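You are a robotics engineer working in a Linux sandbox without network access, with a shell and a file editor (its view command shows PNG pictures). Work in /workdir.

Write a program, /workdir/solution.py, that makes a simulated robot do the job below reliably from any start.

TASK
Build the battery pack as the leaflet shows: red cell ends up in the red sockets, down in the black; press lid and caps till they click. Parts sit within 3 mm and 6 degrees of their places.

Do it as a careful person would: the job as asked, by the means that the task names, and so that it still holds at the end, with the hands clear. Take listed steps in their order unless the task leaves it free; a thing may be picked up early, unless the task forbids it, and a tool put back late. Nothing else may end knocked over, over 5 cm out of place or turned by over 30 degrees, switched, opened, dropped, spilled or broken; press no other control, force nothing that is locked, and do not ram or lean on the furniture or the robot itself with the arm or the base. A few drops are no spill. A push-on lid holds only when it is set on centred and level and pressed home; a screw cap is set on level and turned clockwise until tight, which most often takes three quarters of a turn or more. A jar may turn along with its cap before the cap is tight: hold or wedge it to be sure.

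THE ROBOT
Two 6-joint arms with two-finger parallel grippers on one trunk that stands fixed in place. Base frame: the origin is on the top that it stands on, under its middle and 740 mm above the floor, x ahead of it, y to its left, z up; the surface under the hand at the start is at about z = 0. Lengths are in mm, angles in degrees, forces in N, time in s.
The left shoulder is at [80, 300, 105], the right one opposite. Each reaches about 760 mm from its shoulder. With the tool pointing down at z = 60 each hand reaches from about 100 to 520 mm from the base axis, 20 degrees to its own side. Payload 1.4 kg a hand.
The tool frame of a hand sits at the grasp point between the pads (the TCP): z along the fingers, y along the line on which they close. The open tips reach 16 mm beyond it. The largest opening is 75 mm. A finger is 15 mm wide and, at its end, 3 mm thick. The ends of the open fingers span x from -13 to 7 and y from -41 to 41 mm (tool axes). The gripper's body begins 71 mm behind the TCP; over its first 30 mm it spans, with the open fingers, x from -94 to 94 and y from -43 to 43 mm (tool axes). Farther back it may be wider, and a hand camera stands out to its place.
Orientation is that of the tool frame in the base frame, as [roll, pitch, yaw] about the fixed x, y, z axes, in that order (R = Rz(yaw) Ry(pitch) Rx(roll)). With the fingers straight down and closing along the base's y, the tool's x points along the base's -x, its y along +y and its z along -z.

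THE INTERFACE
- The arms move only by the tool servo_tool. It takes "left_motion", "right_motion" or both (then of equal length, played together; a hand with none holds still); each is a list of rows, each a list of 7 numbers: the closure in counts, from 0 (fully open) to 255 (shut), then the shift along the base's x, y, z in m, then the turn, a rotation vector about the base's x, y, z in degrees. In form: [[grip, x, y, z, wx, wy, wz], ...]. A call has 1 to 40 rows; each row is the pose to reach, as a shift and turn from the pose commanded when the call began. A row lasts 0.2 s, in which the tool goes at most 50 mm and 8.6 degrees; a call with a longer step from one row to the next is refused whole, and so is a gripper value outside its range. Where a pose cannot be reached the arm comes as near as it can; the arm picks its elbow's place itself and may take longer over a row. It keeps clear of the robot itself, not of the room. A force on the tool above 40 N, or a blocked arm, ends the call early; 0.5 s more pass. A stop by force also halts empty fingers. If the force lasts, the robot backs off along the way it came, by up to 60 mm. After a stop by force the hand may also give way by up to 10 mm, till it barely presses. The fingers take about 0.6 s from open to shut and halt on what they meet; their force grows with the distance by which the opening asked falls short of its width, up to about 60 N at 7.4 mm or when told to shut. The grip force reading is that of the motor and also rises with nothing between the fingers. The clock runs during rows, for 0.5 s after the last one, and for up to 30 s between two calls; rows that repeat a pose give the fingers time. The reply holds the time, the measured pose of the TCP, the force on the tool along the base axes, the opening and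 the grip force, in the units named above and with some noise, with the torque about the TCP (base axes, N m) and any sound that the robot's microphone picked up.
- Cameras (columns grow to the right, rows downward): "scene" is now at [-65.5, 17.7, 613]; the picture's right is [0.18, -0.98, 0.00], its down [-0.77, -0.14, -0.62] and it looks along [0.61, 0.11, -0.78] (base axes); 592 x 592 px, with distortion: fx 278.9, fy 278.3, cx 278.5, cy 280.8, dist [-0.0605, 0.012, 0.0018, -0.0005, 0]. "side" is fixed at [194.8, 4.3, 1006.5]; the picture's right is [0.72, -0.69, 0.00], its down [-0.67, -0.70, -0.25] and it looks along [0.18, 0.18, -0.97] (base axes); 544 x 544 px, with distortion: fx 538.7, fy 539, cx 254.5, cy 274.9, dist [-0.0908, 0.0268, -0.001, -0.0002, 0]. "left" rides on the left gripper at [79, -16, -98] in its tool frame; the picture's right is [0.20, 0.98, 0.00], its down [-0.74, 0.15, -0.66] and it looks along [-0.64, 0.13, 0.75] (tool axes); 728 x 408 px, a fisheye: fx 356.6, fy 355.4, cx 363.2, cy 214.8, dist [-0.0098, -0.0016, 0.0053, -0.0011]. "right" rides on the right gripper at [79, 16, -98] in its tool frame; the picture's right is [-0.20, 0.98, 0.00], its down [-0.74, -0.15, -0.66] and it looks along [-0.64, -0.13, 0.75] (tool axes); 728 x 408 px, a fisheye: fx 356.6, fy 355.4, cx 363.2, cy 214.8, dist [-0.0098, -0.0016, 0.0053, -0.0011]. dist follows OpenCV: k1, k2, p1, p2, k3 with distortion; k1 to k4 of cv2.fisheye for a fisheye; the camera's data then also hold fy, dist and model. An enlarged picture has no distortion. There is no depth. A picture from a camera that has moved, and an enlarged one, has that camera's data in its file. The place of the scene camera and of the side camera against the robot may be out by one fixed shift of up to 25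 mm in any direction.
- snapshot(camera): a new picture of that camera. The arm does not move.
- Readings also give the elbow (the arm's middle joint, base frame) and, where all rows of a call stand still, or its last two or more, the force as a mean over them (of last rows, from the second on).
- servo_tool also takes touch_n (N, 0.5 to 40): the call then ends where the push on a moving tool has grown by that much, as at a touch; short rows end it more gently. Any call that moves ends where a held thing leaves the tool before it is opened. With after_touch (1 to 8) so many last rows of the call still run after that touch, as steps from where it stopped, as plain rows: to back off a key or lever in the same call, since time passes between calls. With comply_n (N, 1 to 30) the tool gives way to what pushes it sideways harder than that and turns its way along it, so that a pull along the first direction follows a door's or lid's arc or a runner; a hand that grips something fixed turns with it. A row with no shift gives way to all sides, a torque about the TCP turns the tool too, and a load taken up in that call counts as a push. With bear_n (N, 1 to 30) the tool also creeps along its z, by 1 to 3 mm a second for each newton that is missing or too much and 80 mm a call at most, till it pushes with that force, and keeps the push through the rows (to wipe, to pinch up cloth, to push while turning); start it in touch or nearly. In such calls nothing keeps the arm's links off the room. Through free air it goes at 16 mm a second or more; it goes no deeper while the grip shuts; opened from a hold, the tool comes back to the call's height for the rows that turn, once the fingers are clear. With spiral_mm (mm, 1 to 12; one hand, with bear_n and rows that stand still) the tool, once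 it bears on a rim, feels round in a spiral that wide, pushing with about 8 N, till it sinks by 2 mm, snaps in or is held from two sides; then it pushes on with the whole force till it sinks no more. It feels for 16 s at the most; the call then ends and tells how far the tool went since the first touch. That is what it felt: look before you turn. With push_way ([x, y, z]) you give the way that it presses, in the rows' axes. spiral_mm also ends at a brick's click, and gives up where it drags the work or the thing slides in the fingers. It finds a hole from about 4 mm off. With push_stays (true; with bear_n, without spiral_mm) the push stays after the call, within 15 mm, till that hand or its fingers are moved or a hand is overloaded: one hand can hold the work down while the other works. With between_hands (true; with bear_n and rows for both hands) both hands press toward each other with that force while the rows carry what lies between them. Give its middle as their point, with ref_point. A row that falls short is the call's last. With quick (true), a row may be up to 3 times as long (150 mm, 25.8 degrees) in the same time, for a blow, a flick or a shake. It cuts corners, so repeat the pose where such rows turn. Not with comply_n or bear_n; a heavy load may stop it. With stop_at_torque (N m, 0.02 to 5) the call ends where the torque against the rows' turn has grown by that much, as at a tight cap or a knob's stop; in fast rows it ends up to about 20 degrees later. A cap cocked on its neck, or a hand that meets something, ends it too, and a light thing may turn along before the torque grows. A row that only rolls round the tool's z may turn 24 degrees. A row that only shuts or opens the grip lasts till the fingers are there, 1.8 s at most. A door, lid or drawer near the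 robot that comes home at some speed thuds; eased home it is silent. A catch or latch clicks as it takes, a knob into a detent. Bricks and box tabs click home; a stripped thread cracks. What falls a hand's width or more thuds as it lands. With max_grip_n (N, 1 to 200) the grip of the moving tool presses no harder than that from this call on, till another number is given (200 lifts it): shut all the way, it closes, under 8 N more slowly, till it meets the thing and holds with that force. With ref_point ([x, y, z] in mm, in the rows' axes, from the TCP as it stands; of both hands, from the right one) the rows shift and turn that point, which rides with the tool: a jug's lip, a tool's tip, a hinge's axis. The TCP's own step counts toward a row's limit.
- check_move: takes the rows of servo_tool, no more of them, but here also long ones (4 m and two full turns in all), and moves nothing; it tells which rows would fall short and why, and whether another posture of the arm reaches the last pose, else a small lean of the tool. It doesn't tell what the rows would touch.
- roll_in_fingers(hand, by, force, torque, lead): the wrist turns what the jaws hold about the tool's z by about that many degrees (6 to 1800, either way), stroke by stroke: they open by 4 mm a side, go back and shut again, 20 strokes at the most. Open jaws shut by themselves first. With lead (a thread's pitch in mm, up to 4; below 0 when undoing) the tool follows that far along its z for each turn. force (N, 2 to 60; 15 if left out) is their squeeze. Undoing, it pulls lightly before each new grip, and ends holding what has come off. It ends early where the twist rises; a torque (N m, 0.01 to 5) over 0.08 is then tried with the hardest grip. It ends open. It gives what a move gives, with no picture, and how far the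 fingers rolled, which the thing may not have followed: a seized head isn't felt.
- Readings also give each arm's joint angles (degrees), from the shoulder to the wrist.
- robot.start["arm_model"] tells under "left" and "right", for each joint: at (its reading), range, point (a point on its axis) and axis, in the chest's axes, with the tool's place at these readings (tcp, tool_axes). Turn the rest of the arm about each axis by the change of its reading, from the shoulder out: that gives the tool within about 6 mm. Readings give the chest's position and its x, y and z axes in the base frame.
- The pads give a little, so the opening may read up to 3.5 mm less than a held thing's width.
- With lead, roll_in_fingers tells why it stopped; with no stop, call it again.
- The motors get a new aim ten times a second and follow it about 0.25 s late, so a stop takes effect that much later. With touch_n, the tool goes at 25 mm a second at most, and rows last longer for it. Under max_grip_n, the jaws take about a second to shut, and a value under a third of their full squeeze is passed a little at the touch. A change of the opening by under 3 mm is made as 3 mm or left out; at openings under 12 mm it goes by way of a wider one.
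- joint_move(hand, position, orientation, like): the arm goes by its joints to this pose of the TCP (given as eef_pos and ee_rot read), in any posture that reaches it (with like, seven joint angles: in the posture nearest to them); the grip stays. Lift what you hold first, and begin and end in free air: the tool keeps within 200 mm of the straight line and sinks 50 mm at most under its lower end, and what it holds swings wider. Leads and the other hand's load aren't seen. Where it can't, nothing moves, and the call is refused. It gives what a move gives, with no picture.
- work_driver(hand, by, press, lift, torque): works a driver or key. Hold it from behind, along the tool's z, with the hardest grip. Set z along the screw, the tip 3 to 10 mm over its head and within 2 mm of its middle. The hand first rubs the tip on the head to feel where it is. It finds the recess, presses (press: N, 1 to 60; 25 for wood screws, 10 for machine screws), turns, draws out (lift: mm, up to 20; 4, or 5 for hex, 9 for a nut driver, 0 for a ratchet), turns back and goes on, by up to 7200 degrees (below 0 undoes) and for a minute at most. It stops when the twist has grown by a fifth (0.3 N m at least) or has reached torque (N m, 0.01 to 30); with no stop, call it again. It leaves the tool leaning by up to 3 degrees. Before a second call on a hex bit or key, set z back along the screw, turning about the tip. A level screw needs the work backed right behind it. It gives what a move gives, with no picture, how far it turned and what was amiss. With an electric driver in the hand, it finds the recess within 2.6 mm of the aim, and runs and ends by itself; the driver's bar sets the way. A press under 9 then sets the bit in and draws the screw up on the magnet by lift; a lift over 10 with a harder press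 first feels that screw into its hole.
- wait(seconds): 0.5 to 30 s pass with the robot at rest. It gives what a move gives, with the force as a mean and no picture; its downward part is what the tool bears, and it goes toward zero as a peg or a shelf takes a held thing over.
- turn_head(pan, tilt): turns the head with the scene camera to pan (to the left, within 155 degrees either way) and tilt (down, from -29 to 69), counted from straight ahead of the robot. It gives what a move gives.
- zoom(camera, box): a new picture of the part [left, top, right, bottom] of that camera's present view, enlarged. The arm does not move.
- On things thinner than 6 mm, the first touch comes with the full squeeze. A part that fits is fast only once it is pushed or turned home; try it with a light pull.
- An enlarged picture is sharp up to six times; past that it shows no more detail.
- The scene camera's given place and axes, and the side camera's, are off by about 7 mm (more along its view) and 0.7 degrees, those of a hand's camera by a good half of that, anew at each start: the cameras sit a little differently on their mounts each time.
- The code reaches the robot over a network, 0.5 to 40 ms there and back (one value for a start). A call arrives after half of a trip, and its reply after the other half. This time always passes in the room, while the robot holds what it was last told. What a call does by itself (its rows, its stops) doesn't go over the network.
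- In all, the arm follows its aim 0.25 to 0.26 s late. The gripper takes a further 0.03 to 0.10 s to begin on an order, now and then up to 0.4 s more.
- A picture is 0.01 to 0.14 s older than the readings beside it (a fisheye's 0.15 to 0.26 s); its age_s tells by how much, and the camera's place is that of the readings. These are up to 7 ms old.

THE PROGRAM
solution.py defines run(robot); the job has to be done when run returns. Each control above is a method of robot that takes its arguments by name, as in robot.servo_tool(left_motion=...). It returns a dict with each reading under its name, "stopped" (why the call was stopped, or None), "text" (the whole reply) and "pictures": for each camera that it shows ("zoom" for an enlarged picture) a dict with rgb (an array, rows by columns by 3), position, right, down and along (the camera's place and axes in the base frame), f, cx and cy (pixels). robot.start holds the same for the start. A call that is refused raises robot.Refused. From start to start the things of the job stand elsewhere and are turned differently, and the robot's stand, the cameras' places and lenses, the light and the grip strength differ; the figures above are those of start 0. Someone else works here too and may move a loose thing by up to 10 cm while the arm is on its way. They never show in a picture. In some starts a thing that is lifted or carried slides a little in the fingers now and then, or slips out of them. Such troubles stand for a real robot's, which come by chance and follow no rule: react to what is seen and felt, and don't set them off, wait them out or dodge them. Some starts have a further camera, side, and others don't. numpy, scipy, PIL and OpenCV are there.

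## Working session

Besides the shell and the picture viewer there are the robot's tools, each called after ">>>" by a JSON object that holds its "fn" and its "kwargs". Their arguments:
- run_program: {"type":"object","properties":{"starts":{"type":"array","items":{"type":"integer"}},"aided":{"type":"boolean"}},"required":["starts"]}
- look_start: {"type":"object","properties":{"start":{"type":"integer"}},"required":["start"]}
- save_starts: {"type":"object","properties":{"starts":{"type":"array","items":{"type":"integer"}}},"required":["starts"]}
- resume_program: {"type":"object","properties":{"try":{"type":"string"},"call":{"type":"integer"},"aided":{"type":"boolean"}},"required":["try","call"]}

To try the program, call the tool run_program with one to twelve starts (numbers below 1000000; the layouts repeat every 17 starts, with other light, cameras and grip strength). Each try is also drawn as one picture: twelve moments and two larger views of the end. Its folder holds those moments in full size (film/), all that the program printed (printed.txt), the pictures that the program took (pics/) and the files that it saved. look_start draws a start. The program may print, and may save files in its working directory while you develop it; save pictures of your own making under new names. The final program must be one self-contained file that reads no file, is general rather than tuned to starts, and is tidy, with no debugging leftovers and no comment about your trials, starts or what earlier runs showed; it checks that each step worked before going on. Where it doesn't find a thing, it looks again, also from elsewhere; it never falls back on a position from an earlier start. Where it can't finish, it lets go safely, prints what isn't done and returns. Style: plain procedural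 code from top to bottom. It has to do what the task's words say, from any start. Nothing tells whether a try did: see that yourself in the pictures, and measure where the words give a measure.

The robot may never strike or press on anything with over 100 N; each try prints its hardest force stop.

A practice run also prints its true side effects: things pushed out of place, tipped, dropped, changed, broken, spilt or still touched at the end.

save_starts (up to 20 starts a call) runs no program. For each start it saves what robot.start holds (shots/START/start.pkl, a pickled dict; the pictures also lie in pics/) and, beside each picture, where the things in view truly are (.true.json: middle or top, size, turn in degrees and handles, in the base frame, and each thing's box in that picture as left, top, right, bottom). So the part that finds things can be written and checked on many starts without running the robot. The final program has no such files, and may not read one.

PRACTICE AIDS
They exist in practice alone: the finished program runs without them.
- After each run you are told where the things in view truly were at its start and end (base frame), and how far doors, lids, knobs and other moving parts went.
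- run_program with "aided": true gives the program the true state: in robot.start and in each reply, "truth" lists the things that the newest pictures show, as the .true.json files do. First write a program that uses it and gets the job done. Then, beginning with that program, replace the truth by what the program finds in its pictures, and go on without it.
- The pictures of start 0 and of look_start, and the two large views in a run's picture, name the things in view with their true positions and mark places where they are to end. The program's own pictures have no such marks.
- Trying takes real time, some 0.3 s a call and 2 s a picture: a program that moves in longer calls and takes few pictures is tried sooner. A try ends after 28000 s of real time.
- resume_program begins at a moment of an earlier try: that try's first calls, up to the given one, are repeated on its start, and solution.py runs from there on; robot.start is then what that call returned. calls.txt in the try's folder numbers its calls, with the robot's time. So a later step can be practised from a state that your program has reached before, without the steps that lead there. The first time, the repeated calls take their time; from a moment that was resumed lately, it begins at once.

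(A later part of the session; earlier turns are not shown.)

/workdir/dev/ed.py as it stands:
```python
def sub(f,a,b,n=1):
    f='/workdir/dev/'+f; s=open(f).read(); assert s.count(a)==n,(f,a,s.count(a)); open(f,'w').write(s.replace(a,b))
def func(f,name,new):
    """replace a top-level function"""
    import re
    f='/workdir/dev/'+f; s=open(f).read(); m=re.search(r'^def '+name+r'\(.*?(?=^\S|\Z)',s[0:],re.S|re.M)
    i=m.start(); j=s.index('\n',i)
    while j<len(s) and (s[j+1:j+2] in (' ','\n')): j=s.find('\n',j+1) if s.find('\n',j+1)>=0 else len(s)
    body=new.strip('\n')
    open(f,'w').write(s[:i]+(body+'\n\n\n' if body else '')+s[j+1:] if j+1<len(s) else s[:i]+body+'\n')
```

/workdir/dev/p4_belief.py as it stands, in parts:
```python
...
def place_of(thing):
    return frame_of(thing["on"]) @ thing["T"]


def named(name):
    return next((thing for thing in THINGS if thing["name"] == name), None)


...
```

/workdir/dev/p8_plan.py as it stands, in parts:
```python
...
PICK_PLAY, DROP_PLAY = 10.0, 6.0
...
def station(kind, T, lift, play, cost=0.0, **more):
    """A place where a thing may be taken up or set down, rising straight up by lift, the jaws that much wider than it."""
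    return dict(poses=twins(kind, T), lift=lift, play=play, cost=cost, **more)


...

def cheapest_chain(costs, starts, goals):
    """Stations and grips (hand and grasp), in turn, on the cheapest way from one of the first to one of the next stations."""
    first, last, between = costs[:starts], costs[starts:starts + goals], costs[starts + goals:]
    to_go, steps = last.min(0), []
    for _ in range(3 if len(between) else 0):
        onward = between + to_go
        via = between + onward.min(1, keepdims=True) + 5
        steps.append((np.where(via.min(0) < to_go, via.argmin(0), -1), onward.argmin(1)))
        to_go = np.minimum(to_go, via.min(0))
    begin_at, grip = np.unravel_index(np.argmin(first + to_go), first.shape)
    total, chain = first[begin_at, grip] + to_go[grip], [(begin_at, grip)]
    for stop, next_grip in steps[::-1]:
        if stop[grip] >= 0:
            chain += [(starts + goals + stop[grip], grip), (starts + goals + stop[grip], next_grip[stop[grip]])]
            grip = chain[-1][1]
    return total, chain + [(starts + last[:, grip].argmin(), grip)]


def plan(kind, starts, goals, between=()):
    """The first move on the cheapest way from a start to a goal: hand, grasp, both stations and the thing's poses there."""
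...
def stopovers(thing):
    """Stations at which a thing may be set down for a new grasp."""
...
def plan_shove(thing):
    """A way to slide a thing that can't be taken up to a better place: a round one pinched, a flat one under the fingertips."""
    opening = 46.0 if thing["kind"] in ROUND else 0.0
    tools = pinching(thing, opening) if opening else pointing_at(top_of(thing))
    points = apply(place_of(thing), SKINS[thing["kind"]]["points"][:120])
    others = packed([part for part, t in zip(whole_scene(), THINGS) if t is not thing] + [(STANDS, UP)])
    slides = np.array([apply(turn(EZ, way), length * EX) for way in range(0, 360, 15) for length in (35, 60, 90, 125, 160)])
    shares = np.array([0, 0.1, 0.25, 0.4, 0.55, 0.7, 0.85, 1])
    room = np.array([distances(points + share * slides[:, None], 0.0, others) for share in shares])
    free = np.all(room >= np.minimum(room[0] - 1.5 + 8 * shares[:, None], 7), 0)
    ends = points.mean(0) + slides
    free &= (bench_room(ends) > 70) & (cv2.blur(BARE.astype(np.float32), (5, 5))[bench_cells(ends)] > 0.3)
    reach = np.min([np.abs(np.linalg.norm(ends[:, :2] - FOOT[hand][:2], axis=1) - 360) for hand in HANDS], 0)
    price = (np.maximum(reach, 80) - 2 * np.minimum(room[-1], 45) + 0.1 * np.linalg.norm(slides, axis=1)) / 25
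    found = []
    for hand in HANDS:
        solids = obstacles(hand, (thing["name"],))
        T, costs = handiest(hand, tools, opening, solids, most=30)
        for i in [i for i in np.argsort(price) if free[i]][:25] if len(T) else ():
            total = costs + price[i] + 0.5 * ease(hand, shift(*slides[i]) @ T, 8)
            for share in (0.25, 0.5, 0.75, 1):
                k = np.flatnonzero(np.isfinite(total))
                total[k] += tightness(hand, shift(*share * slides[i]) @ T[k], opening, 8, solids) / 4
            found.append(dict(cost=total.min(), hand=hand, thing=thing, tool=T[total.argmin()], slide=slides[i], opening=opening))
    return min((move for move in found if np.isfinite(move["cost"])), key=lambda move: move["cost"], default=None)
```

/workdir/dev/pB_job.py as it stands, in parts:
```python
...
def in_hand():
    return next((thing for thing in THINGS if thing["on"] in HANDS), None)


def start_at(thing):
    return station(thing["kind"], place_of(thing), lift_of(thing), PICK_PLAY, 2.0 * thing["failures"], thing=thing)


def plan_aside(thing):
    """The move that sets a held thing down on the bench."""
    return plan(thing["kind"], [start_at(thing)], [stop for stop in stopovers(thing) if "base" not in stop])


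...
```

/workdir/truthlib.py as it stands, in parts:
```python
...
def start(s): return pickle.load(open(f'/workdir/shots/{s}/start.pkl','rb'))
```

```bash
cd /workdir/dev; cat p7_room.py p9_move.py
```

```text
# ---------------------------------------------------------------- keeping clear: balls on the arm against solids

FAR = 60.0
WALL = shape([box("any", (-WALL_BEHIND - 200, -WALL_BEHIND), (-1200, 1200), (0, 1000)),
              box("any", (-WALL_BEHIND, 30), (-1200, 1200), (690, 1000))])


def balls_along(a, b, radius, count):
    return np.c_[np.linspace(a, b, count), np.full(count, float(radius))]


def finger_balls():
    """For the finger on the +y side, with its pad at y = 0. The farther from the tip, the more margin they have."""
    heights, heels, outers = np.array(FINGER)[::-1].T
    balls, z = [], 14.6
    while z > -66:
        heel, inner, outer = np.interp(z, heights, heels), 0.09 + 0.048 * (16 - z), np.interp(z, heights, outers)
        r = (outer - inner) / 2
        y, pitch = inner + r, max(1.7 * r, 3.6)
        balls.append(balls_along((heel + r, y, z), (6.5 - r, y, z), 1.1 * r + 0.02 * (16 - z), int((6.5 - heel - 2 * r) / pitch) + 2))
        z -= pitch
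    return np.vstack(balls)


FINGER_BALLS = finger_balls()
ARM_BALLS = (balls_along((0, 0, 120), (0, 0, 264), 55, 4),
             np.vstack([balls_along((-10, 0, 10), (-55, 0, 45), 70, 2), balls_along((-60, 0, 100), (-60, 0, 245), 56, 4)]),
             np.vstack([balls_along((-62, 0, z), (5, 0, z), 48, 3) for z in (45, 80)]))


def gripper_balls(hand, opening):
    y = 17 * SIGN[hand]
    return np.vstack([balls_along((x, -max(opening / 2 + 14, 33), -82), (x, max(opening / 2 + 14, 33), -82), 19, 5)
                      for x in (-83, -57, -31, -5)]
                     + [balls_along((x, -opening / 2 - 14, -61), (x, opening / 2 + 14, -61), 12, 5) for x in (-86, -68)]
                     + [balls_along((-44, 0, -112), (-44, 0, -140), 40, 2), balls_along((-84, -10, -112), (-84, 10, -112), 21, 2),
                        balls_along((5, 0, -124), (70, y, -116), 13, 5), [[87, y, -108, 20]]])


def hand_balls(hand, opening):
    finger = FINGER_BALLS + [0, opening / 2, 0, 0]
    return np.vstack([finger, finger * [1, -1, 1, 1], gripper_balls(hand, opening)])


def main_faces(s):
    """Fourteen faces that enclose a solid, each as unlike the earlier ones as can be."""
    if "main" not in s:
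        flatness = np.sum(np.abs(s["points"] @ s["faces"][:, :3].T + s["faces"][:, 3]) < 1e-3, 0)
        size = np.array([np.ptp(s["points"][np.abs(s["points"] @ f[:3] + f[3]) < 1e-3], axis=0).sum() for f in s["faces"]])
        chosen = [int(np.argmax(size * flatness))]
        while len(chosen) < 14:
            unlike = np.clip(1 - (s["faces"][:, :3] @ s["faces"][chosen, :3].T).max(1), 0, 0.25)
            chosen.append(int(np.argmax(unlike * size)))
        s["main"] = s["faces"][chosen]
    return s["main"]


def packed(scene):
    solids = [(s, T, inv(T)) for form, T in scene for s in form["solids"] if not s["mark"]]
    return dict(faces=np.array([main_faces(s) @ back for s, _, back in solids], np.float32),
                middles=np.array([apply(T, s["middle"]) for s, T, _ in solids], np.float32),
                radii=np.array([s["radius"] for s, _, _ in solids], np.float32))


def distances(points, radii, solids, far=FAR):
    """For each group of balls (first axis): the least distance to the solids, up to far."""
    flat_points = points.reshape(-1, 3).astype(np.float32)
    out = np.full(len(flat_points), far, np.float32)
    radii = np.broadcast_to(radii, points.shape[:-1]).ravel()
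    if len(flat_points):
        low, high = flat_points.min(0), flat_points.max(0)
        reach = solids["radii"] + radii.max() + far
        near = np.linalg.norm(np.clip(solids["middles"], low, high) - solids["middles"], axis=1) < reach
        squares = np.einsum("ij,ij->i", flat_points, flat_points)
        for faces, middle, radius in zip(solids["faces"][near], solids["middles"][near], solids["radii"][near]):
            k = np.flatnonzero(squares - flat_points @ (2 * middle) + middle @ middle < (radii + (radius + far)) ** 2)
            out[k] = np.minimum(out[k], (faces[:, :3] @ flat_points[k].T + faces[:, 3:]).max(0) - radii[k])
    return out.reshape(len(points), -1).min(1, initial=far)


def obstacles(hand, without=()):
    """All that a hand has to keep clear of while the other is parked, bar the bench top and its own arm."""
    other = HANDS[1 - HANDS.index(hand)]
    parked = frames_at(other, ARMS[other]["park"])
    parts = [part for part, t in zip(whole_scene(), THINGS) if t["on"] not in HANDS and t["name"] not in without]
    parts += list(zip(LINKS[other], parked)) + [(fingers_of(other), parked[3]), (STANDS, np.eye(4))]
    return packed(parts + ([(WALL, place_of(named("leaflet")))] if named("leaflet") else []))


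OWN_LINKS = [packed([(form, np.eye(4))]) for form in LINKS["left"][:2]]


def carried(T, points):
    return points[:, :3].astype(np.float32) @ T[:, :3, :3].transpose(0, 2, 1).astype(np.float32) + T[:, None, :3, 3].astype(np.float32)


def rough_errors(hand):
    e = ERROR[hand]
    return (shift(*FOOT[hand]) @ twist(e[:6]) @ shift(*-FOOT[hand]),
            e[6:12] + e[12:18] * joint_axes(hand, backward(hand, ARMS[hand]["read"])[0])[1])


def postures(hand, T):
    """Joint readings, near enough for planning, at which the tool is truly at T, and the room left in the joints."""
    foot, offsets = rough_errors(hand)
    return backward(hand, inv(foot) @ T, offsets)


def frames_at(hand, Q):
    foot, offsets = rough_errors(hand)
    return foot @ links(hand, Q + offsets)


def clearance(hand, Q, balls, solids, far=FAR):
    """For many postures: the least distance to anything, and the height of the hand's lowest point."""
    F = frames_at(hand, Q)
    points = np.concatenate([carried(F[:, i], b) for i, b in enumerate(ARM_BALLS + (balls,))], 1)
    radii = np.concatenate([b[:, 3] for b in ARM_BALLS + (balls,)]).astype(np.float32)
    height = (points[..., 2] - radii).min(1)
    clear = np.minimum(distances(points, radii, solids, far), height)
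    bulky = balls[balls[:, 3] > 8]
    for i, link in enumerate(OWN_LINKS):
        own = distances(carried(inv(F[:, i]) @ F[:, 3], bulky), bulky[:, 3], link, 12.0) - 4
        clear = np.minimum(clear, np.where(own < 8, own, far))
    return clear, height


def held_by(hand):
    return next((thing for thing in THINGS if thing["on"] == hand), None)


def loaded_balls(hand, opening):
    balls, thing = hand_balls(hand, opening), held_by(hand)
    if thing:
        points = np.vstack([SKINS[thing["kind"]]["points"][:70], SHAPES[thing["kind"]]["points"][::5]])
        balls = np.vstack([balls, np.c_[apply(thing["T"], points), np.ones(len(points))]])
    return balls


def resampled(way, count):
    lengths = np.r_[0, np.cumsum(np.abs(np.diff(way, axis=0) * [1, 1, 0.8, 0.5, 0.5, 0.3]).max(1) + 1e-6)]
    at = np.linspace(0, 1, count)
    at = 0.5 * at + 0.25 * (1 - np.cos(np.pi * at))
    return np.array([np.interp(at * lengths[-1], lengths, joint) for joint in way.T]).T, lengths[-1]


def route(hand, goal, opening):
    """Postures by way of which the arm gets to a posture: high over the work and well clear of all. None if there are none."""
    rng, here = np.random.default_rng(0), backward(hand, ARMS[hand]["read"])[0]
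    balls, solids = loaded_balls(hand, opening), obstacles(hand)
    end_clear, end_height = clearance(hand, np.array([here, goal]), balls, solids)
    ends = frames_at(hand, np.array([here, goal]))[:, 3]
    low, high = LIMITS[hand][0] + 4, LIMITS[hand][1] - 4
    low[2] = 30

    def price(way):
        Q, length = resampled(way, int(np.clip(resampled(way, 2)[1] / 2.5, 8, 45)))
        clear, height = clearance(hand, Q, balls, solids, 40.0)
        T = frames_at(hand, Q)[:, 3]
        away = np.array([np.linalg.norm(T[:, :2, 3] - E[:2, 3], axis=1) + angle(T[:, :3, 1], E[:3, 1]) for E in ends]).T
        must = np.minimum(12, (end_clear + 0.25 * away).min(1) - 1.5)
        near = np.maximum(np.minimum(40, (end_clear + 0.8 * away).min(1)) - clear, 0)
        low_down = np.maximum(np.minimum(110, (end_height + 1.2 * away).min(1)) - height, 0)
        faults = near.max() + near.mean() + 0.5 * low_down.max() + 1e3 * np.any(clear < must) + 20 * np.maximum(must - clear, 0).sum()
        return faults + 0.15 * length + 0.03 * np.maximum(height - 160, 0).max(), faults

    best = np.array([here, goal])
    cost, faults = price(best)
    for attempt in range(400):
        if faults < (6 if attempt < 25 else 20 if attempt < 70 else 1e3):
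            break
        if attempt % 2 and len(best) > 2:
            vias = best[1:-1] + rng.normal(size=(len(best) - 2, 6)) * rng.uniform(2, 10)
        else:
            lift = rng.normal([0, -18, 0, 0, 0, 0], np.array([3, 9, 12, 10, 6, 3]) * (1 + attempt / 60))
            share = np.array([[rng.uniform(0, 0.25)], [rng.uniform(0.75, 1)]])
            vias = here + share * (goal - here) + lift * rng.uniform(0.5, 1.2, (2, 1))
        way = np.vstack([here, np.clip(vias, low, high), goal])
        new_cost, new_faults = price(way)
        if new_cost < cost:
            best, cost, faults = way, new_cost, new_faults
    trace("route", hand, "attempts", attempt, "faults", round(float(faults)), "ends", end_clear)
    return best if faults < 1e3 else None


# ---------------------------------------------------------------- moving the arms

ROBOT = {}
FOLDED = np.array([0.0, -20.0, 78.0, 75.0, 0.0, 0.0])
GRIP_FORCE = 30.0
GIVE = np.array([0.14, 0.14, 0.14, 3.0, 3.0, 3.0])  # degrees for each N m


def call(control, **arguments):
    reply = getattr(ROBOT["robot"], control)(**arguments)
    if "left_eef_pos" in reply:
        NOW.update(reply)
        NOW["clicks"] += any(sound in str(reply.get("heard")) for sound in ("snap", "click"))
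        for hand in HANDS:
            note_pose(hand, pose_of(hand, reply))
    return reply


def counts(opening):
    return float(np.clip(255 * (1 - opening / 75), 0, 255))


def posture_of(hand):
    return backward(hand, ARMS[hand]["read"])[0]


def drive(hand, reads, step=35.0, still=2, **options):
    """Sends a hand through poses, given as they will read. Gives the reply of the last call."""
    arm = ARMS[hand]
    way = [arm["aim"]]
    for T in reads:
        distance, degrees = gap(way[-1], T)
        n = int(max(distance / step, degrees / 6.5)) + 1
        way += [blend(way[-1], T, (i + 1) / n) for i in range(n)]
    way += [way[-1]] * still
    for first in range(0, len(way) - 1, 25):
        A, part, before = way[first], way[first + 1:first + 26], arm["read"]
        rows = [[arm["grip"], *map(float, np.r_[(T[:3, 3] - A[:3, 3]) / 1000, rotvec(T[:3, :3] @ A[:3, :3].T)])] for T in part]
        reply = call("servo_tool", **{hand + "_motion": rows}, **options)
        passed = [before] + [T for T in part if not reply["stopped"] and min(gap(T, E)[0] for E in (A, part[-1])) > 3] + [arm["read"]]
        for turned in np.diff(backward(hand, np.array(passed))[0], axis=0):
            arm["lash"] = np.clip(arm["lash"] + np.where(np.abs(turned) > 0.04, turned / 0.15, 0), -1, 1)
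        if reply["stopped"]:
            break
    arm["aim"] = arm["read"] if reply["stopped"] else way[-1]
    trace("drive", hand, "rows", len(way) - 1, "off", untwist(arm["read"] @ inv(way[-1]))[3:], arm["read"][:3, 3] - way[-1][:3, 3], "F", force_on(hand), "w", NOW[hand + "_grip_width"], options or "", reply["stopped"] or "", reply.get("heard", ""))
    return reply


def trim(hand):
    """In free air: takes most of what the tool falls short of its aim as lasting, so that the next move makes up for it."""
    arm = ARMS[hand]
    arm["aim"] = blend(arm["aim"], arm["read"], np.clip(gap(arm["aim"], arm["read"])[0] / 3, 0.5, 0.9))


def force_on(hand):
    return np.array(NOW[hand + "_ft_force"], float)


def glide(hand, *poses, **options):
    """Moves the tool straight through true poses. Tells whether it got to the last without a stop."""
    return not drive(hand, [reading_for(hand, T) for T in poses], **options)["stopped"]


def settle(hand, T, within=0.5):
    """Brings the tool to a true pose and makes up for where it falls short. Tells whether it met nothing."""
    for _ in range(4):
        distance, degrees = gap(tool_of(hand), T)
        if distance < within and degrees < within:
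            break
        trim(hand)
        if not glide(hand, T, step=15.0) or np.linalg.norm(force_on(hand)) > 16:
            return False
    return True


def bearing(hand, T, force):
    """The aim at which the soft joints make the fingertips, held up at the true pose T, bear straight down with a force."""
    read = reading_for(hand, T)
    q = backward(hand, read)[0]
    J, push = joint_axes(hand, q)[0], -force * EZ
    torque = (np.degrees(J[:3]).T @ push + J[3:].T @ np.cross(apply(read, [0, 0, 16]), push)) / 1000
    return forward(hand, q + GIVE * torque)


def set_jaws(hand, opening):
    """Opens the jaws so far, or with 0 shuts them on what is between them."""
    ARMS[hand]["grip"] = counts(opening)
    drive(hand, [], still=5 if opening else 8, max_grip_n=GRIP_FORCE)


def jaws_of(hand):
    return max(NOW[hand + "_grip_width"], 0.0)


def swing_to(hand, way):
    """Moves an arm through postures."""
    length = resampled(way, 2)[1]
    return not drive(hand, forward(hand, resampled(way, int(length / 2.2) + 3)[0][1:]))["stopped"]


def travel(hand, posture):
    """Takes an arm to a posture by a clear way; the other arm is parked first."""
    other = HANDS[1 - HANDS.index(hand)]
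    if not ARMS[other]["parked"] and not park(other):
        return False
    ARMS[hand]["parked"] = False
    way = route(hand, posture, jaws_of(hand))
    return way is not None and swing_to(hand, way)


def park(hand):
    if not ARMS[hand]["parked"]:
        way = route(hand, ARMS[hand]["park"], jaws_of(hand))
        ARMS[hand]["parked"] = way is not None and swing_to(hand, way)
    return ARMS[hand]["parked"]


def fold_arms():
    """Draws both hands up and back, out of the head's view."""
    for hand in HANDS:
        here = posture_of(hand)
        ARMS[hand]["park"] = FOLDED + here * [1, 0, 0, 0, 0, 0]
        ARMS[hand]["parked"] = swing_to(hand, np.array([here, ARMS[hand]["park"]]))


def spread_arms():
    """Parks each arm swung outward, as far as there is room for it."""
    for hand in HANDS:
        here = posture_of(hand)
        for swing in (50, 35, 20):
            goal = FOLDED + [-SIGN[hand] * swing, 0, 0, 0, 0, 0]
            if clearance(hand, np.linspace(here, goal, 12), hand_balls(hand, 75), obstacles(hand))[0].min() > 50:
                ARMS[hand].update(park=goal, parked=swing_to(hand, np.array([here, goal])))
                break


def over(hand, T, opening, rises):
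    """The first pose, back along the tool and up from T, that is in reach and has a clear straight way down to T."""
    balls, solids = loaded_balls(hand, opening), obstacles(hand)
    best, most = T, -np.inf
    for back, up in rises:
        high = shift(0, 0, up) @ T @ shift(0, 0, -back)
        Q, room = postures(hand, np.array([blend(T, high, t) for t in (0.25, 0.5, 0.75, 1)]))
        clear = np.min(clearance(hand, Q, balls, solids, 20.0)[0] - [0, 3, 7, 12])
        if room.min() > 1 and clear > most + 1:
            best, most = high, min(clear, 1)
    return best
```

```bash
cd /workdir/dev; cat pA_watch.py; cat dl.py res.sh tr.sh t14.py x0.py
```

```text
# ---------------------------------------------------------------- taking pictures and keeping track of things

MOVED, SLID = variances(8, 8, 0, 0, 0, 8), variances([2.5] * 3, [4] * 3)
BENCH = np.array([4.9, 0.06, 0.24, 0.6, 0.12, 0.14])
WHITES = dict(scene=[], left=[], right=[])
MEMORY = {}
NEAR_VIEW, FAR_VIEW = np.array([0.0, -5, 95, 80, 0, 0]), np.array([0.0, 25, 62, 75, 0, 0])


def bench_colour(pic):
    """The commonest colour where a picture should show the bench top."""
    C, (h, w) = eye_of(pic), pic["rgb"].shape[:2]
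    px = np.mgrid[8:w:14, 8:h:14].reshape(2, -1).T
    px = px[in_picture(pic, px)]
    d = rays(pic, px) @ C[:3, :3].T
    depth, paint = cast(whole_scene(), C[:3, 3], d)[:2]
    ground = C[:3, 3] + d * depth[:, None]
    c = tints(cv2.blur(pic["rgb"], (3, 3))[px[:, 1], px[:, 0]])
    weight = (paint == PAINT["table"]) * (np.linalg.norm(ground[:, :2] - [330, 0], axis=1) < 600) * (1 + 9 * BARE[bench_cells(ground)])
    weight = (weight + 0.02) * (np.exp(-0.5 * np.sum(((c - BENCH[:3]) / BENCH[3:]) ** 2, 1)) + 1e-9)
    close = np.exp(-0.5 * np.sum(((c[:, None] - c[::3]) / [0.12, 0.025, 0.035]) ** 2, -1)) * weight[:, None]
    best = close[:, close.sum(0).argmax()]
    return best @ c / best.sum()


def picture(camera, box=None):
    if box is None:
        pic = call("snapshot", camera=camera)["pictures"][camera]
    else:
        pic = call("zoom", camera=camera, box=[int(v) for v in box])["pictures"]["zoom"]
    pic = dict(pic, camera=camera, step=4 if camera in HANDS else 2 if box is None else 3)
    if camera in HANDS:
        note_pose(camera, camera_pose(pic) @ inv(ARMS[camera]["mount"]))
    if box is None:
        WHITES[camera].append(bench_colour(pic))
        MEMORY[camera] = dict(pic)
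    develop(pic, np.median(WHITES[camera], 0))
    trace("picture", camera, box, pic["white"], pic=pic)
    return pic


def forget(thing):
    """Drops a thing from what is believed. What sits on the holder is kept aside till that is found again."""
    trace("forget", thing["name"], place_of(thing)[:3, 3])
    ASIDE.extend(t for t in THINGS if t["on"] == thing["name"] and t["seat"])
    THINGS[:] = [t for t in THINGS if t is not thing and t["on"] != thing["name"]]


def check_ends(pic, thing, T):
    """Weighs which end of a lying cap is the open one, by its outline and by the dark of its bore, and turns it if need be."""
    scene, C, number, snug = whole_scene(), eye_of(pic), number_of(thing), []
    eye = apply(inv(T), C[:3, 3])
    for R in (UP, OVER):
        scene[number] = (SHAPES[thing["kind"]], T @ R)
        seen = fit(pic, C, scene, [number], T @ R, variances([1.5] * 3, 4, 4, 0), search=False)
        outline = seen and seen["edges"]["outside"] == PAINT["table"]
        if seen is None or outline.sum() < 15 or np.linalg.norm(eye) > pic["f"] / 1.2:
            return
        snug.append(np.mean((seen["found"] * np.exp(-(seen["left"] / 0.5) ** 2))[outline]))
    thing["sense"] = 0.7 * thing["sense"] + snug[0] - snug[1]
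    if abs(unit(eye)[2]) > 0.4:
        rim, bore = (np.median(sample(pic["colours"], project(pic, apply(inv(C) @ T, at_height(circle(0, 0, r), 11 * np.sign(eye[2])))))[:, 0])
                     for r in (6.2, 2))
        thing["sense"] -= np.sign(eye[2]) * np.clip(rim - bore - 0.15, -0.1, 0.1)
    trace("  ends", thing["name"], round(snug[0] - snug[1], 2), round(thing["sense"], 2))
    if thing["sense"] < 0:
        thing.update(T=thing["T"] @ OVER, sense=-thing["sense"])


def sight(pic, thing):
    """Corrects the belief by a thing in a picture. True if it is there, False if it isn't, None if the picture can't tell."""
    seen = examine(pic, thing)
    if seen is None or seen["count"] < 15:
        return None
    spread = seen["spread"]
    if (seen["share"] < 0.55 or seen["surprise"] > 20) and not (thing["seat"] and not thing["failures"]):
        before = BELIEF["cov"].copy()
        loosen(thing, MOVED if thing["on"] is None else SLID)
        again = examine(pic, thing)
        trace("  again", thing["name"], round(seen["share"], 2), round(seen["surprise"]), again and (round(again["share"], 2), again["twist"]))
        if again and again["share"] > max(0.5, seen["share"] + (0.15 if seen["surprise"] <= 20 else -0.05)):
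            seen = again
        else:
            BELIEF["cov"] = before
    trace("  sight", thing["name"], "share %.2f count %d surprise %.0f spread %.1f" % (seen["share"], seen["count"], seen["surprise"], spread), seen["twist"])
    if seen["share"] < 0.4:
        return False if spread < 8 and absent(pic, thing) else None
    absorb(seen)
    if thing["kind"] in CAPS and thing["on"] is None and abs(seen["T"][2, 2]) < 0.5:
        check_ends(pic, thing, seen["T"])
    return True


def review(pic, wanted=(), most=6):
    """Fits the wanted things and the largest others that a picture shows; what is plainly gone is forgotten."""
    view, ranked = inv(eye_of(pic)), []
    for thing in THINGS:
        form = SHAPES[thing["kind"]]
        P = apply(view @ place_of(thing), form["middle"])
        size = form["radius"] * pic["f"] / np.linalg.norm(P)
        if thing["name"] in wanted or (P[2] > 0 and size > 14 and in_picture(pic, project(pic, P)) and thing["kind"] != "leaflet"
                                       and not (thing["seat"] and thing["kind"] == "cell")):
            ranked.append((size, thing))
    verdicts = {}
    for _, thing in sorted(ranked, key=lambda entry: -entry[0]):
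        if thing["name"] in wanted or sum(v is not None for v in verdicts.values()) < most:
            verdicts[thing["name"]] = sight(pic, thing)
    for name, verdict in list(verdicts.items())[:-1]:
        if verdict is False or (verdict is None and name in wanted):
            verdicts[name] = sight(pic, named(name))
    for name, verdict in verdicts.items():
        if verdict is False and named(name) and named(name)["on"] is None:
            forget(named(name))
    return verdicts


def absent(pic, thing):
    """Whether the picture lacks the thing's colours where they should show."""
    scene, C, skin = whole_scene(), eye_of(pic), SKINS[thing["kind"]]
    P = apply(place_of(thing), skin["points"])
    px = project(pic, apply(inv(C), P))
    _, paint, body, _ = cast(scene, C[:3, 3], unit(P - C[:3, 3]))
    k = (body == number_of(thing)) & (paint != PAINT["any"]) & in_picture(pic, px)
    share = np.mean(likeness(sample(pic["colours"], px[k]), paint[k]) > 0.1) if k.mean() > 0.3 else 1.0
    trace("  absent?", thing["name"], round(share, 2))
    return share < 0.4


def look(hand, *names):
    """Takes a picture with a hand's camera. Tells what it shows of the named things."""
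    pic = picture(hand)
    fingers = examine(pic, hand)
    trace("  fingers", fingers and ("share %.2f count %d surprise %.0f" % (fingers["share"], fingers["count"], fingers["surprise"]), fingers["twist"]))
    if fingers and fingers["share"] > 0.4 and not held_by(hand):
        absorb(fingers)
    verdicts = review(pic, names)
    find_in(pic, list(KIT)[1:])
    trace("looked", view=pic)
    return verdicts


def look_from_head(point, radius, *names):
    """Takes an enlarged picture of what is round a point with the head's camera."""
    for turned in (False, True):
        wide = MEMORY.get("scene") or picture("scene")
        P = apply(inv(eye_of(wide)), point)
        px, half = project(wide, P), np.clip(1.15 * radius * wide["f"] / np.linalg.norm(P), 50, 130)
        if turned or (P[2] > 0 and in_picture(wide, px, half)):
            break
        way = point - eye_of(wide)[:3, 3]
        turn_head(np.degrees(np.arctan2(point[1], point[0] + 100)), np.clip(90 - angle(way, -EZ), 30, 68))
    px = np.clip(px, half, np.array(wide["rgb"].shape[1::-1]) - half)
    pic = picture("scene", np.r_[px - half, px + half])
    verdicts = review(pic, names, 4)
    trace("looked", view=pic)
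    return verdicts


def turn_head(pan, tilt):
    if np.abs(np.subtract(NOW["head pan, tilt"], (pan, tilt))).max() > 2:
        call("turn_head", pan=float(np.clip(pan, -150, 150)), tilt=float(tilt))
        MEMORY.pop("scene", None)


def zoom_boxes(pic, votes):
    """Parts of a wide picture that together show all on the bench that may be a lacking thing."""
    paints = [PAINT[MAIN_PAINT[kind]] for kind in list(KIT)[1:] if lacking(kind) > 0]
    odd = (votes["votes"][..., paints].max(-1, initial=0) > 0.3).ravel()
    ground = on_level(pic, eye_of(pic), votes["px"], 10)
    odd &= within_work(ground) & (bench_room(ground) > 0)
    px, distance = votes["px"][odd], np.linalg.norm(ground[odd] - eye_of(pic)[:3, 3], axis=1)
    boxes, size = [], np.array(pic["rgb"].shape[1::-1])
    while len(px) > 1 and len(boxes) < 14:
        half = np.clip(150 * pic["f"] / distance, 50, 75)
        near = np.abs(px[::3, None] - px).max(-1) < 0.65 * half[::3, None]
        best = near.sum(1).argmax()
        if near[best].sum() < 2:
            break
        h = half[::3][best]
        middle = np.clip((px[near[best]].min(0) + px[near[best]].max(0)) / 2, h, size - h)
        boxes.append(np.r_[middle - h, middle + h])
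        px, distance = px[~near[best]], distance[~near[best]]
    return boxes


def scan():
    """Looks over what the head now faces: first the whole, then enlarged parts."""
    wide = picture("scene")
    review(wide, most=30)
    find_in(wide, ["leaflet"], 0.25)
    note_bare(votes_of(wide))
    find_in(wide, ["holder", "rack", "lid", "stand"])
    near = []
    for box in zoom_boxes(wide, votes_of(wide)):
        if any(lacking(kind) for kind in list(KIT)[1:]):
            near.append(picture("scene", box))
            review(near[-1], most=30)
            find_in(near[-1], list(KIT)[1:])
    for pic in near:
        find_in(pic, list(KIT)[1:], 0.3)
        trace("looked", view=pic)
    trace("looked", view=wide)


def peek(hand, posture, swings):
    """Looks with a hand's camera from high over the bench, at the first of the swings at which there is room."""
    for swing in swings:
        q = posture + [swing, 0, 0, 0, 0, 0]
        if clearance(hand, q[None], loaded_balls(hand, 75), obstacles(hand))[0][0] > 45 and travel(hand, q):
            return look(hand)


def get_bearings():
    """Each hand looks at the work from two sides, which shows where that hand truly is."""
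    for hand in HANDS:
        way = np.mean([thing["T"][:3, 3] for thing in THINGS if thing["on"] is None], 0) - FOOT[hand]
        for posture, aside in ((NEAR_VIEW, -12), (FAR_VIEW + [0, 0, 0, 0, 12, 30], 12)):
            peek(hand, posture, np.degrees(np.arctan2(way[1], way[0])) + aside + np.array([0, 15, -15, 30, -30, 45, -45]))


def all_found():
    return not any(lacking(kind) for kind in KIT)


def scan_round():
    """Looks for all that is lacking with the head, also to both sides."""
    for hand in HANDS:
        park(hand)
    pan, tilt = ROBOT["head"]
    for turned in (0, 45, -45):
        if not turned or not all_found():
            turn_head(pan + turned, tilt)
            scan()
    trace("survey", {kind: lacking(kind) for kind in KIT if lacking(kind)}, state=True)


def peek_round():
    """Looks for all that is lacking with the hands, all round each arm's foot."""
    for posture in (NEAR_VIEW, FAR_VIEW):
        for hand in sorted(HANDS, key=lambda hand: np.linalg.norm(np.mean([t["T"][:3, 3] for t in THINGS], 0) - FOOT[hand])):
            for swing in (75, 40, 5, -30, -65):
                if not all_found():
                    peek(hand, posture, -SIGN[hand] * swing + np.array([0, 10, -10]))
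    trace("peeked", {kind: lacking(kind) for kind in KIT if lacking(kind)}, state=True)
# development helpers
import json,glob,pickle,sys,os
sys.path.insert(0,'/workdir/dev'); sys.path.insert(0,'/workdir')
from p0_base import *
for _f in sorted(glob.glob("/workdir/dev/p[1-9A-Z]_*.py")): exec(compile(open(_f).read(),_f,"exec"))
from truthlib import truth,start
np.set_printoptions(precision=2,suppress=True,linewidth=170)
def loadpic(f):
    f=f.replace('.png','').replace('.json','')
    p=json.load(open(f+'.json')); p={k:(np.array(v) if isinstance(v,list) else v) for k,v in p.items()}
    p['rgb']=cv2.imread(f+'.png')[:,:,::-1].copy(); return p
def rectify(pic,CT,xr,yr,z,s):
    xs=np.arange(xr[0],xr[1],1/s); ys=np.arange(yr[1],yr[0],-1/s)
    X,Y=np.meshgrid(xs,ys); P=np.stack([X,Y,np.full_like(X,z)],-1)
    uv=project(pic,apply(CT,P)).astype(np.float32)
    return cv2.remap(pic['rgb'],uv[...,0],uv[...,1],cv2.INTER_CUBIC)
def save(f,im): cv2.imwrite(f,np.ascontiguousarray(im[:,:,::-1]))
def grid(ims,n):
    h=max(i.shape[0] for i in ims); w=max(i.shape[1] for i in ims)
    ims=[np.pad(i,((0,h-i.shape[0]),(0,w-i.shape[1]),(0,0))) for i in ims]
    while len(ims)%n: ims.append(np.zeros_like(ims[0]))
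    return np.vstack([np.hstack(ims[i:i+n]) for i in range(0,len(ims),n)])
def gamma(im,g=0.6): return (255*(im/255.)**g).astype(np.uint8)
def tool(az,tilt,roll,p):
    # tool pointing down, leaned by tilt toward azimuth az, rolled
    return shift(*p)@turn(EZ,az)@turn(EY,180-tilt)@turn(EZ,roll)
def rows_to(A,B,grip,n=None,step=25,rs=6,hold=0):
    d,a=gap(A,B); n=n or max(1,int(np.ceil(max(d/step,a/rs))))
    out=[]
    for i in range(1,n+1):
        T=blend(A,B,i/n); out.append([grip,*((T[:3,3]-A[:3,3])/1000),*rotvec(T[:3,:3]@A[:3,:3].T)])
    return [[float(v) for v in r] for r in out+[out[-1]]*hold]

def overlay(pic,C,scene,movers,res=None,s=1,im=None):
    if im is None:
        im=gamma(pic['rgb']); im=cv2.resize(im,None,fx=s,fy=s,interpolation=cv2.INTER_CUBIC) if s!=1 else im.copy()
    if res is None:
        e=visible_edges(pic,C,scene,movers,2000)
        if e is None: return im
        px=e['px']; col=[(0,255,255)]*len(px)
    else:
        px=project(pic,apply(inv(C)@res['move'],res['edges']['P0'])) if 'P0' in res['edges'] else res['edges']['px']
        col=[(0,255,0) if f>0.3 else (255,0,255) for f in res['found']]
    for u,c in zip(px,col):
        x,y=np.round((u+0.5)*s-0.5).astype(int); im[max(y,0):y+1+(s>1),max(x,0):x+1+(s>1)]=c
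    return im
from scipy.spatial import cKDTree
def shapefit(build,par,views,free,iters=4,cov=np.diag([3,3,3,2,2,2.])**2,reach=(5,4,3,2.5,2.5,2.5),sig=3.0):
    """views: dicts with pic, C, T, others (list), arg (passed to build)"""
    par=dict(par); p0=dict(par)
    for it in range(iters):
        cache={}
        Hs=np.eye(len(free))/sig**2; g=np.array([p0[k]-par[k] for k in free])/sig**2; sh=[];rms=[]
        for v in views:
            a=v.get('arg')
            if a not in cache:
                S=build(par,a); D=[]
                for k in free:
                    S2=build({**par,k:par[k]+0.02},a)
                    key=lambda e:np.c_[e[:,:3],np.abs(e[:,3:6]),e[:,6:9]+e[:,9:12]]
                    j=cKDTree(key(S2['edges'])).query(key(S['edges']))[1]
                    d=(S2['edges'][j,:3]-S['edges'][:,:3]); d-=S['edges'][:,3:6]*np.sum(d*S['edges'][:,3:6],1)[:,None]
                    d[np.linalg.norm(d,axis=1)>0.1]=0
                    D.append(d/0.02)
                cache[a]=(S,np.stack(D,-1),cKDTree(S['edges'][:,:3]))
            S,D,tree=cache[a]; pic,C=v['pic'],v['C']; cv=v.get('cov',cov)
            v.setdefault('T0',v['T'])
            r=fit(pic,C,[(S,v['T'])]+v.get('others',[]),[0],v['T'],cv,search=it==0)
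            if r is None: continue
            v['T']=T=r['move']@v['T']; v['res']=r
            e=visible_edges(pic,C,[(S,T)]+v.get('others',[]),[0],900)
            if e is None or r['share']<0.3: continue
            off,tr,unk=find_edges(pic,e,e['px'],reach[it])
            J=pixel_slopes(pic,C,T,e['P']); A=np.einsum('ni,nij->nj',e['n'],J)
            B=np.einsum('nj,njk->nk',A[:,:3],D[tree.query(apply(inv(T),e['P']))[1]])
            w=tr*np.where(unk,0.4,1)/(1+(off/(0.6*reach[it]))**2)**2*0.5
            K=np.linalg.inv(cv); AA=A.T@(A*w[:,None])+K; AB=A.T@(B*w[:,None]); ga=A.T@(w*off)-K@untwist(inv(v['T0'])@T)
            Hs+=B.T@(B*w[:,None])-AB.T@np.linalg.solve(AA,AB); g+=B.T@(w*off)-AB.T@np.linalg.solve(AA,ga)
            sh.append(r['share']); rms.append(np.sqrt(np.sum(w*off**2)/w.sum()))
        d=np.linalg.solve(Hs,g)
        for k,x in zip(free,d): par[k]+=x
        print(it,len(sh),'share',np.round(np.mean(sh),3),'rms',np.round(np.mean(rms),3))
    print({k:f'{par[k]:.2f}±{s:.2f}' for k,s in zip(free,np.sqrt(np.diag(np.linalg.inv(Hs))))})
    return par
def bench(s):
    cs=[t for t in truth(s%17) if t['name']=='pack cell' and t['tilt']==180]
    c=np.mean([t['centre'] for t in cs],0); return flat(c[0],c[1],cs[0]['yaw'])
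KIND={'cell holder':'holder','pack cell':'cell','contact bridge':'bridge','balancer board':'board','pack lid':'lid','red terminal cap':'red_cap'}
def true_pose(t):
    k=KIND[t['name']]; c=np.array(t['centre'],float); R=turn(EZ,t['yaw'])
    if k=='cell': return k,shift(c[0],c[1],c[2]-0.5)@R@turn(EX,t['tilt'])
    if k in('holder','bridge','lid'): return k,shift(c[0],c[1],t['foot_top_z'][0])@R
    if k=='board': return k,shift(*c)@R@turn(EY,90)@shift(0,0,-28)
    return k,shift(*c)@R@turn(EX,90)
def reset():
    THINGS.clear(); ERROR.clear(); NOW.clear(); BELIEF.update(cov=np.zeros((0,0)),rows={})
def survey_log(s):
    L=pickle.load(open(glob.glob(f'/workdir/runs/0[01][019]_start{s}/log.pkl')[0],'rb'))
    for p in [L['wide']]+L['tiles']+L['near']: p['camera']='scene'
    return L
def load_cal(s):
    c=pickle.load(open('/workdir/dev/cal17.pkl','rb'))[s]
    reset(); L=survey_log(s); begin(L['start']); ERROR['scene']=c['err']
    for k,T in c['things']: add_thing(k,T,variances(.3,.3,.15,.15,.15,.3))
    b=bench(s); add_thing('rack',b,variances(1,1,.15,.15,.15,1))
    for p in [L['wide']]+L['tiles']+L['near']: develop(p,c['white'])
    return L
def best_pic(pics,P):
    return min(pics,key=lambda p:np.linalg.norm(project(p,apply(inv(eye_of(p)),P))-296))
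TRACE=[None]
LOG=[]   # recorded calls
SNAP=[]  # (call number, pic meta, belief) for drawing
def truth_errors():
    tr=next((r['truth'] for _,_,r in LOG[::-1] if 'truth' in r),None)
    return tr
VIEWS={}
STATES={}
KEPT=('NOW','THINGS','ASIDE','ERROR','ARMS','BELIEF','BARE','WHITES','MEMORY','GHOSTS')
def trace(*a,pic=None,seen=None,state=False,view=None,keep=False):
    if keep:
        NOW.pop('pictures',None); [MEMORY.pop(h,None) for h in HANDS]
        STATES[len(LOG)]=pickle.dumps({**{k:globals()[k] for k in KEPT if k in globals()},'head':ROBOT['head']}); return
    if pic is not None: pic['n']=len(LOG)
    if view is not None:
        VIEWS[view['n']]=dict(meta={k:v for k,v in view.items() if k not in('rgb','fine','colours')},C=eye_of(view),things=[(t['name'],t['kind'],place_of(t)) for t in THINGS],
            links={h:true_links(h) for h in HANDS},jaws={h:NOW[h+'_grip_width'] for h in HANDS})
        return
    if TRACE[0] is None: return
    print('[%d]'%len(LOG),*a,file=TRACE[0],flush=True)
    if state and truth_errors():
        out=[]; d0=0
        for t in truth_errors():
            if t['name'] not in KIND: continue
            k=KIND[t['name']]; c=[x for x in THINGS if x['kind']==k]
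            if not c: out.append(k+' none'); continue
            P=[apply(place_of(x),SHAPES[k]['middle']) for x in c]; i=np.argmin(np.linalg.norm(np.array(P)-t['centre'],axis=1))
            d=P[i]-t['centre']
            if k=='holder': d0=d*[1,1,0]
            if c[i]['name'] in [x for x in a if isinstance(x,str)] or np.linalg.norm(d-d0)>7: out.append(f"{c[i]['name']} err {(d-d0).round(1)} true {t['centre']} tilt {t['tilt']}")
        print('    TRUTH',' | '.join(out),file=TRACE[0],flush=True)
class Recorder:
    def __init__(s,robot): s.robot=robot; s.start=robot.start; s.Refused=robot.Refused
    def __getattr__(s,name):
        def f(**k):
            r=getattr(s.robot,name)(**k)
            LOG.append((name,k,{**r,'pictures':{c:{a:b for a,b in p.items() if a!='rgb'} for c,p in r.get('pictures',{}).items()}}))
            return r
        return f
class Replay:
    def __init__(s,d,end=10**9):
        s.d=d; s.start,s.log=pickle.load(open(d+'/log.pkl','rb'))[:2]; s.end=end; LOG.clear()
    class Refused(Exception): pass
    def __getattr__(s,name):
        def f(**k):
            i=len(LOG)
            if i>=min(s.end,len(s.log)): raise StopIteration
            n,k0,r=s.log[i]; assert n==name,(i,n,name); LOG.append(s.log[i])
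            return {**r,'pictures':{c:{**p,'rgb':logpic(s.d,i+1)} for c,p in r['pictures'].items()}}
        return f
_PICS={}
def logpic(d,n):
    if d not in _PICS:
        log=pickle.load(open(d+'/log.pkl','rb'))[1]
        fs=sorted([f for f in glob.glob(d+'/pics/*.png') if not os.path.basename(f).startswith('000_')],key=lambda f:int(os.path.basename(f).split('_')[0]))
        ns=[i+1 for i,(c,k,r) in enumerate(log) if r['pictures']]
        _PICS[d]=dict(zip(ns,fs[len(fs)-len(ns):]))
    return cv2.imread(_PICS[d][n])[:,:,::-1].copy()
def restore(d,n):
    S=pickle.loads(pickle.load(open(d+'/log.pkl','rb'))[3][n]); ROBOT['head']=S.pop('head')
    for k,v in S.items():
        g=globals()[k]
        if isinstance(g,dict): g.clear(); g.update(v)
        else: g[:]=v
    NOW.setdefault('clicks',0)
    for t in THINGS: t.update({'clicked':t['kind']=='lid' and bool(t['seat']),'sense':0.,'failures':0,**t})
def dev_run(robot,resume=None,exp=None):
    import time,traceback
    TRACE[0]=open('trace.txt','w'); t0=time.time()
    try:
        if resume:
            restore(rundir(resume[0]),resume[1]); ROBOT['robot']=Recorder(robot); LOG.extend([('none',{},{'pictures':{}})]*resume[1])
            if exp: exec(compile(open('/workdir/dev/'+exp).read(),exp,'exec'),globals())
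            else: work(); finish()
        else:
            if exp: exec(compile(open('/workdir/dev/'+exp).read(),exp,'exec'),globals())
            run(Recorder(robot))
    except Exception: print(traceback.format_exc()[-700:])
    pickle.dump((robot.start,LOG,VIEWS,STATES),open('log.pkl','wb'))
    print('calls',len(LOG),'real',round(time.time()-t0),'clock',NOW.get('clock'))


def rundir(r): return sorted(glob.glob('/workdir/runs/'+r+'*'))[0]
def load_view(d,n,V=None):
    V=V or pickle.load(open(d+'/log.pkl','rb'))[2]; v=V[n]
    pic=dict(v['meta'],rgb=logpic(d,n)); develop(pic,pic['white'])
    scene=[(SHAPES[k],T) for _,k,T in v['things']]+[(fingers_shape(max(v['jaws'][h],0)),v['links'][h][3]) for h in HANDS]+[p for h in HANDS for p in zip(LINKS[h],v['links'][h])]
    return pic,v['C'],scene,[t[0] for t in v['things']]
#!/bin/bash
# [X=exp.py] res.sh [run call] : write the dev solution.py
R=",None"; if [ -n "$1" ]; then R=",('$1',$2)"; fi
if [ -n "$X" ]; then R="$R,'$X'"; fi
cat > /workdir/solution.py <<E
import sys; sys.path.insert(0,'/workdir/dev')
import dl
def run(robot): dl.dev_run(robot$R)
E
#!/bin/bash
# tr.sh run from to [grep pattern] [width]
f=$(ls -d ../runs/$1*/ | head -1)trace.txt
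awk -v a=$2 -v b=$3 '/^\[/{n=substr($1,2)+0} n>=a && n<=b' $f | grep -E "${4:-.}" | sed -E 's/np.float64//g; s/array//g; s/ +/ /g; s/\[ /[/g; s/ \]/]/g' | cut -c1-${5:-190}
# offline: plan the whole job on surveyed layouts
from sim import *
import time
starts=[int(a) for a in sys.argv[1:]]
if len(starts)<2: TRACE[0]=sys.stdout
for s in starts:
    layout(s); t0=time.time(); out=[]; skip=set(); n=0
    for step in SEATS:
        todo=list(step)
        while todo:
            t1=time.time(); m=next_move(todo); n+=1
            if m is None or n>6:
                k=todo[0]['kind']; bad=[t for t in THINGS if t['kind']==k and not t['seat']]
                out.append(f'{k}:FAIL{[t["T"][:2,3].round() for t in bad]}'); x=todo.pop(0); n=0
                if bad: THINGS[:]=[t for t in THINGS if t is not bad[0]]
                continue
            t=m['thing']; t['T']=m['to'] if 'to' in m else shift(*m['slide'])@t['T']; m.setdefault('goal',{}); m['way']=f"slide{m['slide'][:2].round()}t{angle(-EZ,m['tool'][:3,2]):.0f}" if 'slide' in m else ''; slow=f"<{time.time()-t1:.0f}s>" if time.time()-t1>8 else ''
            if 'seat' in m['goal']:
                t['seat']=m['goal']['seat']; todo=[x for x in todo if x['name']!=t['seat']]; n=0
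                if t['kind'] in CLICKING: p=plan_press(t); slow+='/NOPRESS' if not p else f'/{p[0][0]}{angle(-EZ,p[1][:3,2]):.0f}'
                out.append(f"{t['kind'][:3]}{m['hand'][0].upper()}{m['cost']:.0f}{slow}")
            else: out.append(f"({m.get('way','')}{m['hand'][0].upper()}{m['cost']:.0f}{m['goal'].get('base','')}{slow})")
    print(s,round(time.time()-t0),' '.join(out),flush=True)
def work():
    trace('state',keep=True); print({k:lacking(k) for k in KIT if lacking(k)})
```

```bash
cd /workdir/dev; cat > /tmp/e1.py <<'E'
from ed import *
func('pB_job.py','next_move','''def best_move(things, seats):
    """The best move toward setting one of these things, all of one kind, in one of the places, the far ones first."""
    holder, held, kind = place_of(named("holder")), in_hand(), things[0]["kind"]
    starts = [start_at(thing) for thing in things]
    foot = FOOT[held["on"] if held else min(HANDS, key=lambda hand: np.linalg.norm(FOOT[hand] - holder[:3, 3]))]
    away = np.array([np.linalg.norm((holder @ seat["T"])[:3, 3] - foot) for seat in seats])
    goals = [station(kind, holder @ seat["T"], seat["sink"] + 8, DROP_PLAY, cost, seat=seat["name"], sink=seat["sink"], base="holder")
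             for seat, cost in zip(seats, np.minimum((away.max() - away) / 15, 3))]
    move = plan(kind, starts, goals)
    if move is None or move["cost"] > 14:
        move = cheapest(plan(kind, [start], goals, stopovers(start["thing"])) for start in starts)
    if held:
        return move or plan_aside(held)
    if move is None or move["thing"]["failures"] > 2:
        return cheapest(plan_shove(thing) for thing in ([move["thing"]] if move else things)) or move
    return move


def next_move(seats):
    held, kinds = in_hand(), [seat["kind"] for seat in seats]
    if held and (held["failures"] > 2 or held["kind"] not in kinds):
        return plan_aside(held)
    loose = [held] if held else [t for t in THINGS if t["kind"] in kinds and not t["seat"]]
    for kind in dict.fromkeys(t["kind"] for t in sorted(loose, key=lambda t: (t["failures"] > 4, kinds.index(t["kind"])))):
        move = best_move([t for t in loose if t["kind"] == kind], [seat for seat in seats if seat["kind"] == kind])
        if move:
            return move
    return None
''')
sub('p8_plan.py','''    return min((move for move in found if np.isfinite(move["cost"])), key=lambda move: move["cost"], default=None)''','''    return cheapest(found)''')
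sub('p8_plan.py','''def cheapest_chain(''','''def cheapest(moves):
    return min((move for move in moves if move and np.isfinite(move["cost"])), key=lambda move: move["cost"], default=None)


def cheapest_chain(''')
E
python /tmp/e1.py 2>&1 || (cp /tmp/e1.py ./e1.py; python e1.py; rm e1.py); export OMP_NUM_THREADS=1; (timeout 550 python t14.py 6 12 13 & timeout 550 python t14.py 1 2 4 11; wait)
```

```text
Traceback (most recent call last):
  File "/tmp/e1.py", line 1, in <module>
    from ed import *
ModuleNotFoundError: No module named 'ed'
1 36 celL2 celL2 celL2 celL2 celL2 celL2 celL2 celL2 briR2 briR3 briL3 briR3 (R22) (R15stand) boaR4 lidL2/l10 redR5/l20 (slide[-113.  113.]t38R3) (slide[-25.  25.]t10R1) (slide[-25.  25.]t10R1) (slide[-17.  30.]t10R1) (slide[-9. 34.]t10R1) (slide[25. 25.]t10R1) black_cap:FAIL[array([ 282., -478.])]
6 43 celL2 celL2 celL2 celL2 celR2 celL2 celL2 celR2 briL2 briL5 briL8 (slide[-139.  -80.]t45R7) briR3 (R22) (L15stand) boaL3 lidR2/l20 (slide[-139.  -80.]t45R8) (slide[-52. -30.]t20R2) (R12) redL4/l20 (R12) blaL4/l20
2 20 celL4 celL4 celL6 (L16<10s>) celL5 celL2 celL2 celL7 cell:FAIL[array([775., 382.])] briL2 briL2 briL3 briL3 (L21) (R14stand) boaL2 lidL2/l10 redL4/l10 blaL4/l20
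4 11 celL2 celL2 celL2 celL2 celL3 celL2 cell:FAIL[] cell:FAIL[] briL2 briL2 briL2 briL5 (L21) (R14stand) boaL3 lidL3/l10 redL6/l10 blaR5/l10
12 33 celL2 celL2 celL2 celL2 celL2 celL2 celR2 celR2 briL3 briR3 briR5 (slide[-52. -30.]t60L15) (slide[-113. -113.]t45L11) briR4 (L27) (L16stand) boaL3 lidR3/l20 (slide[-52. -30.]t38L10) redR6/l20 (slide[-121.  -32.]t38L4) (L12) blaL5/l20
11 18 celR2 celR2 celR2 celR2 celR2 celR2 celR2 celR2 briR2 briR2 briR5 briR7 (slide[-139.  -80.]t30R4) (R23) (R15stand) boaR3 lidR2/r10 redR5/r20 (R12) blaL4/r10
13 28 celR2 celR2 celR2 celR2 celR2 celR2 celR2 celR2 briR2 briR2 briR6 (slide[-60.   0.]t38R10) briR4 (R22) (R14stand) boaR3 lidR2/r10 (slide[-139.   80.]t45R7) (R12) redR4/r20 (R14) blaL4/l20
```

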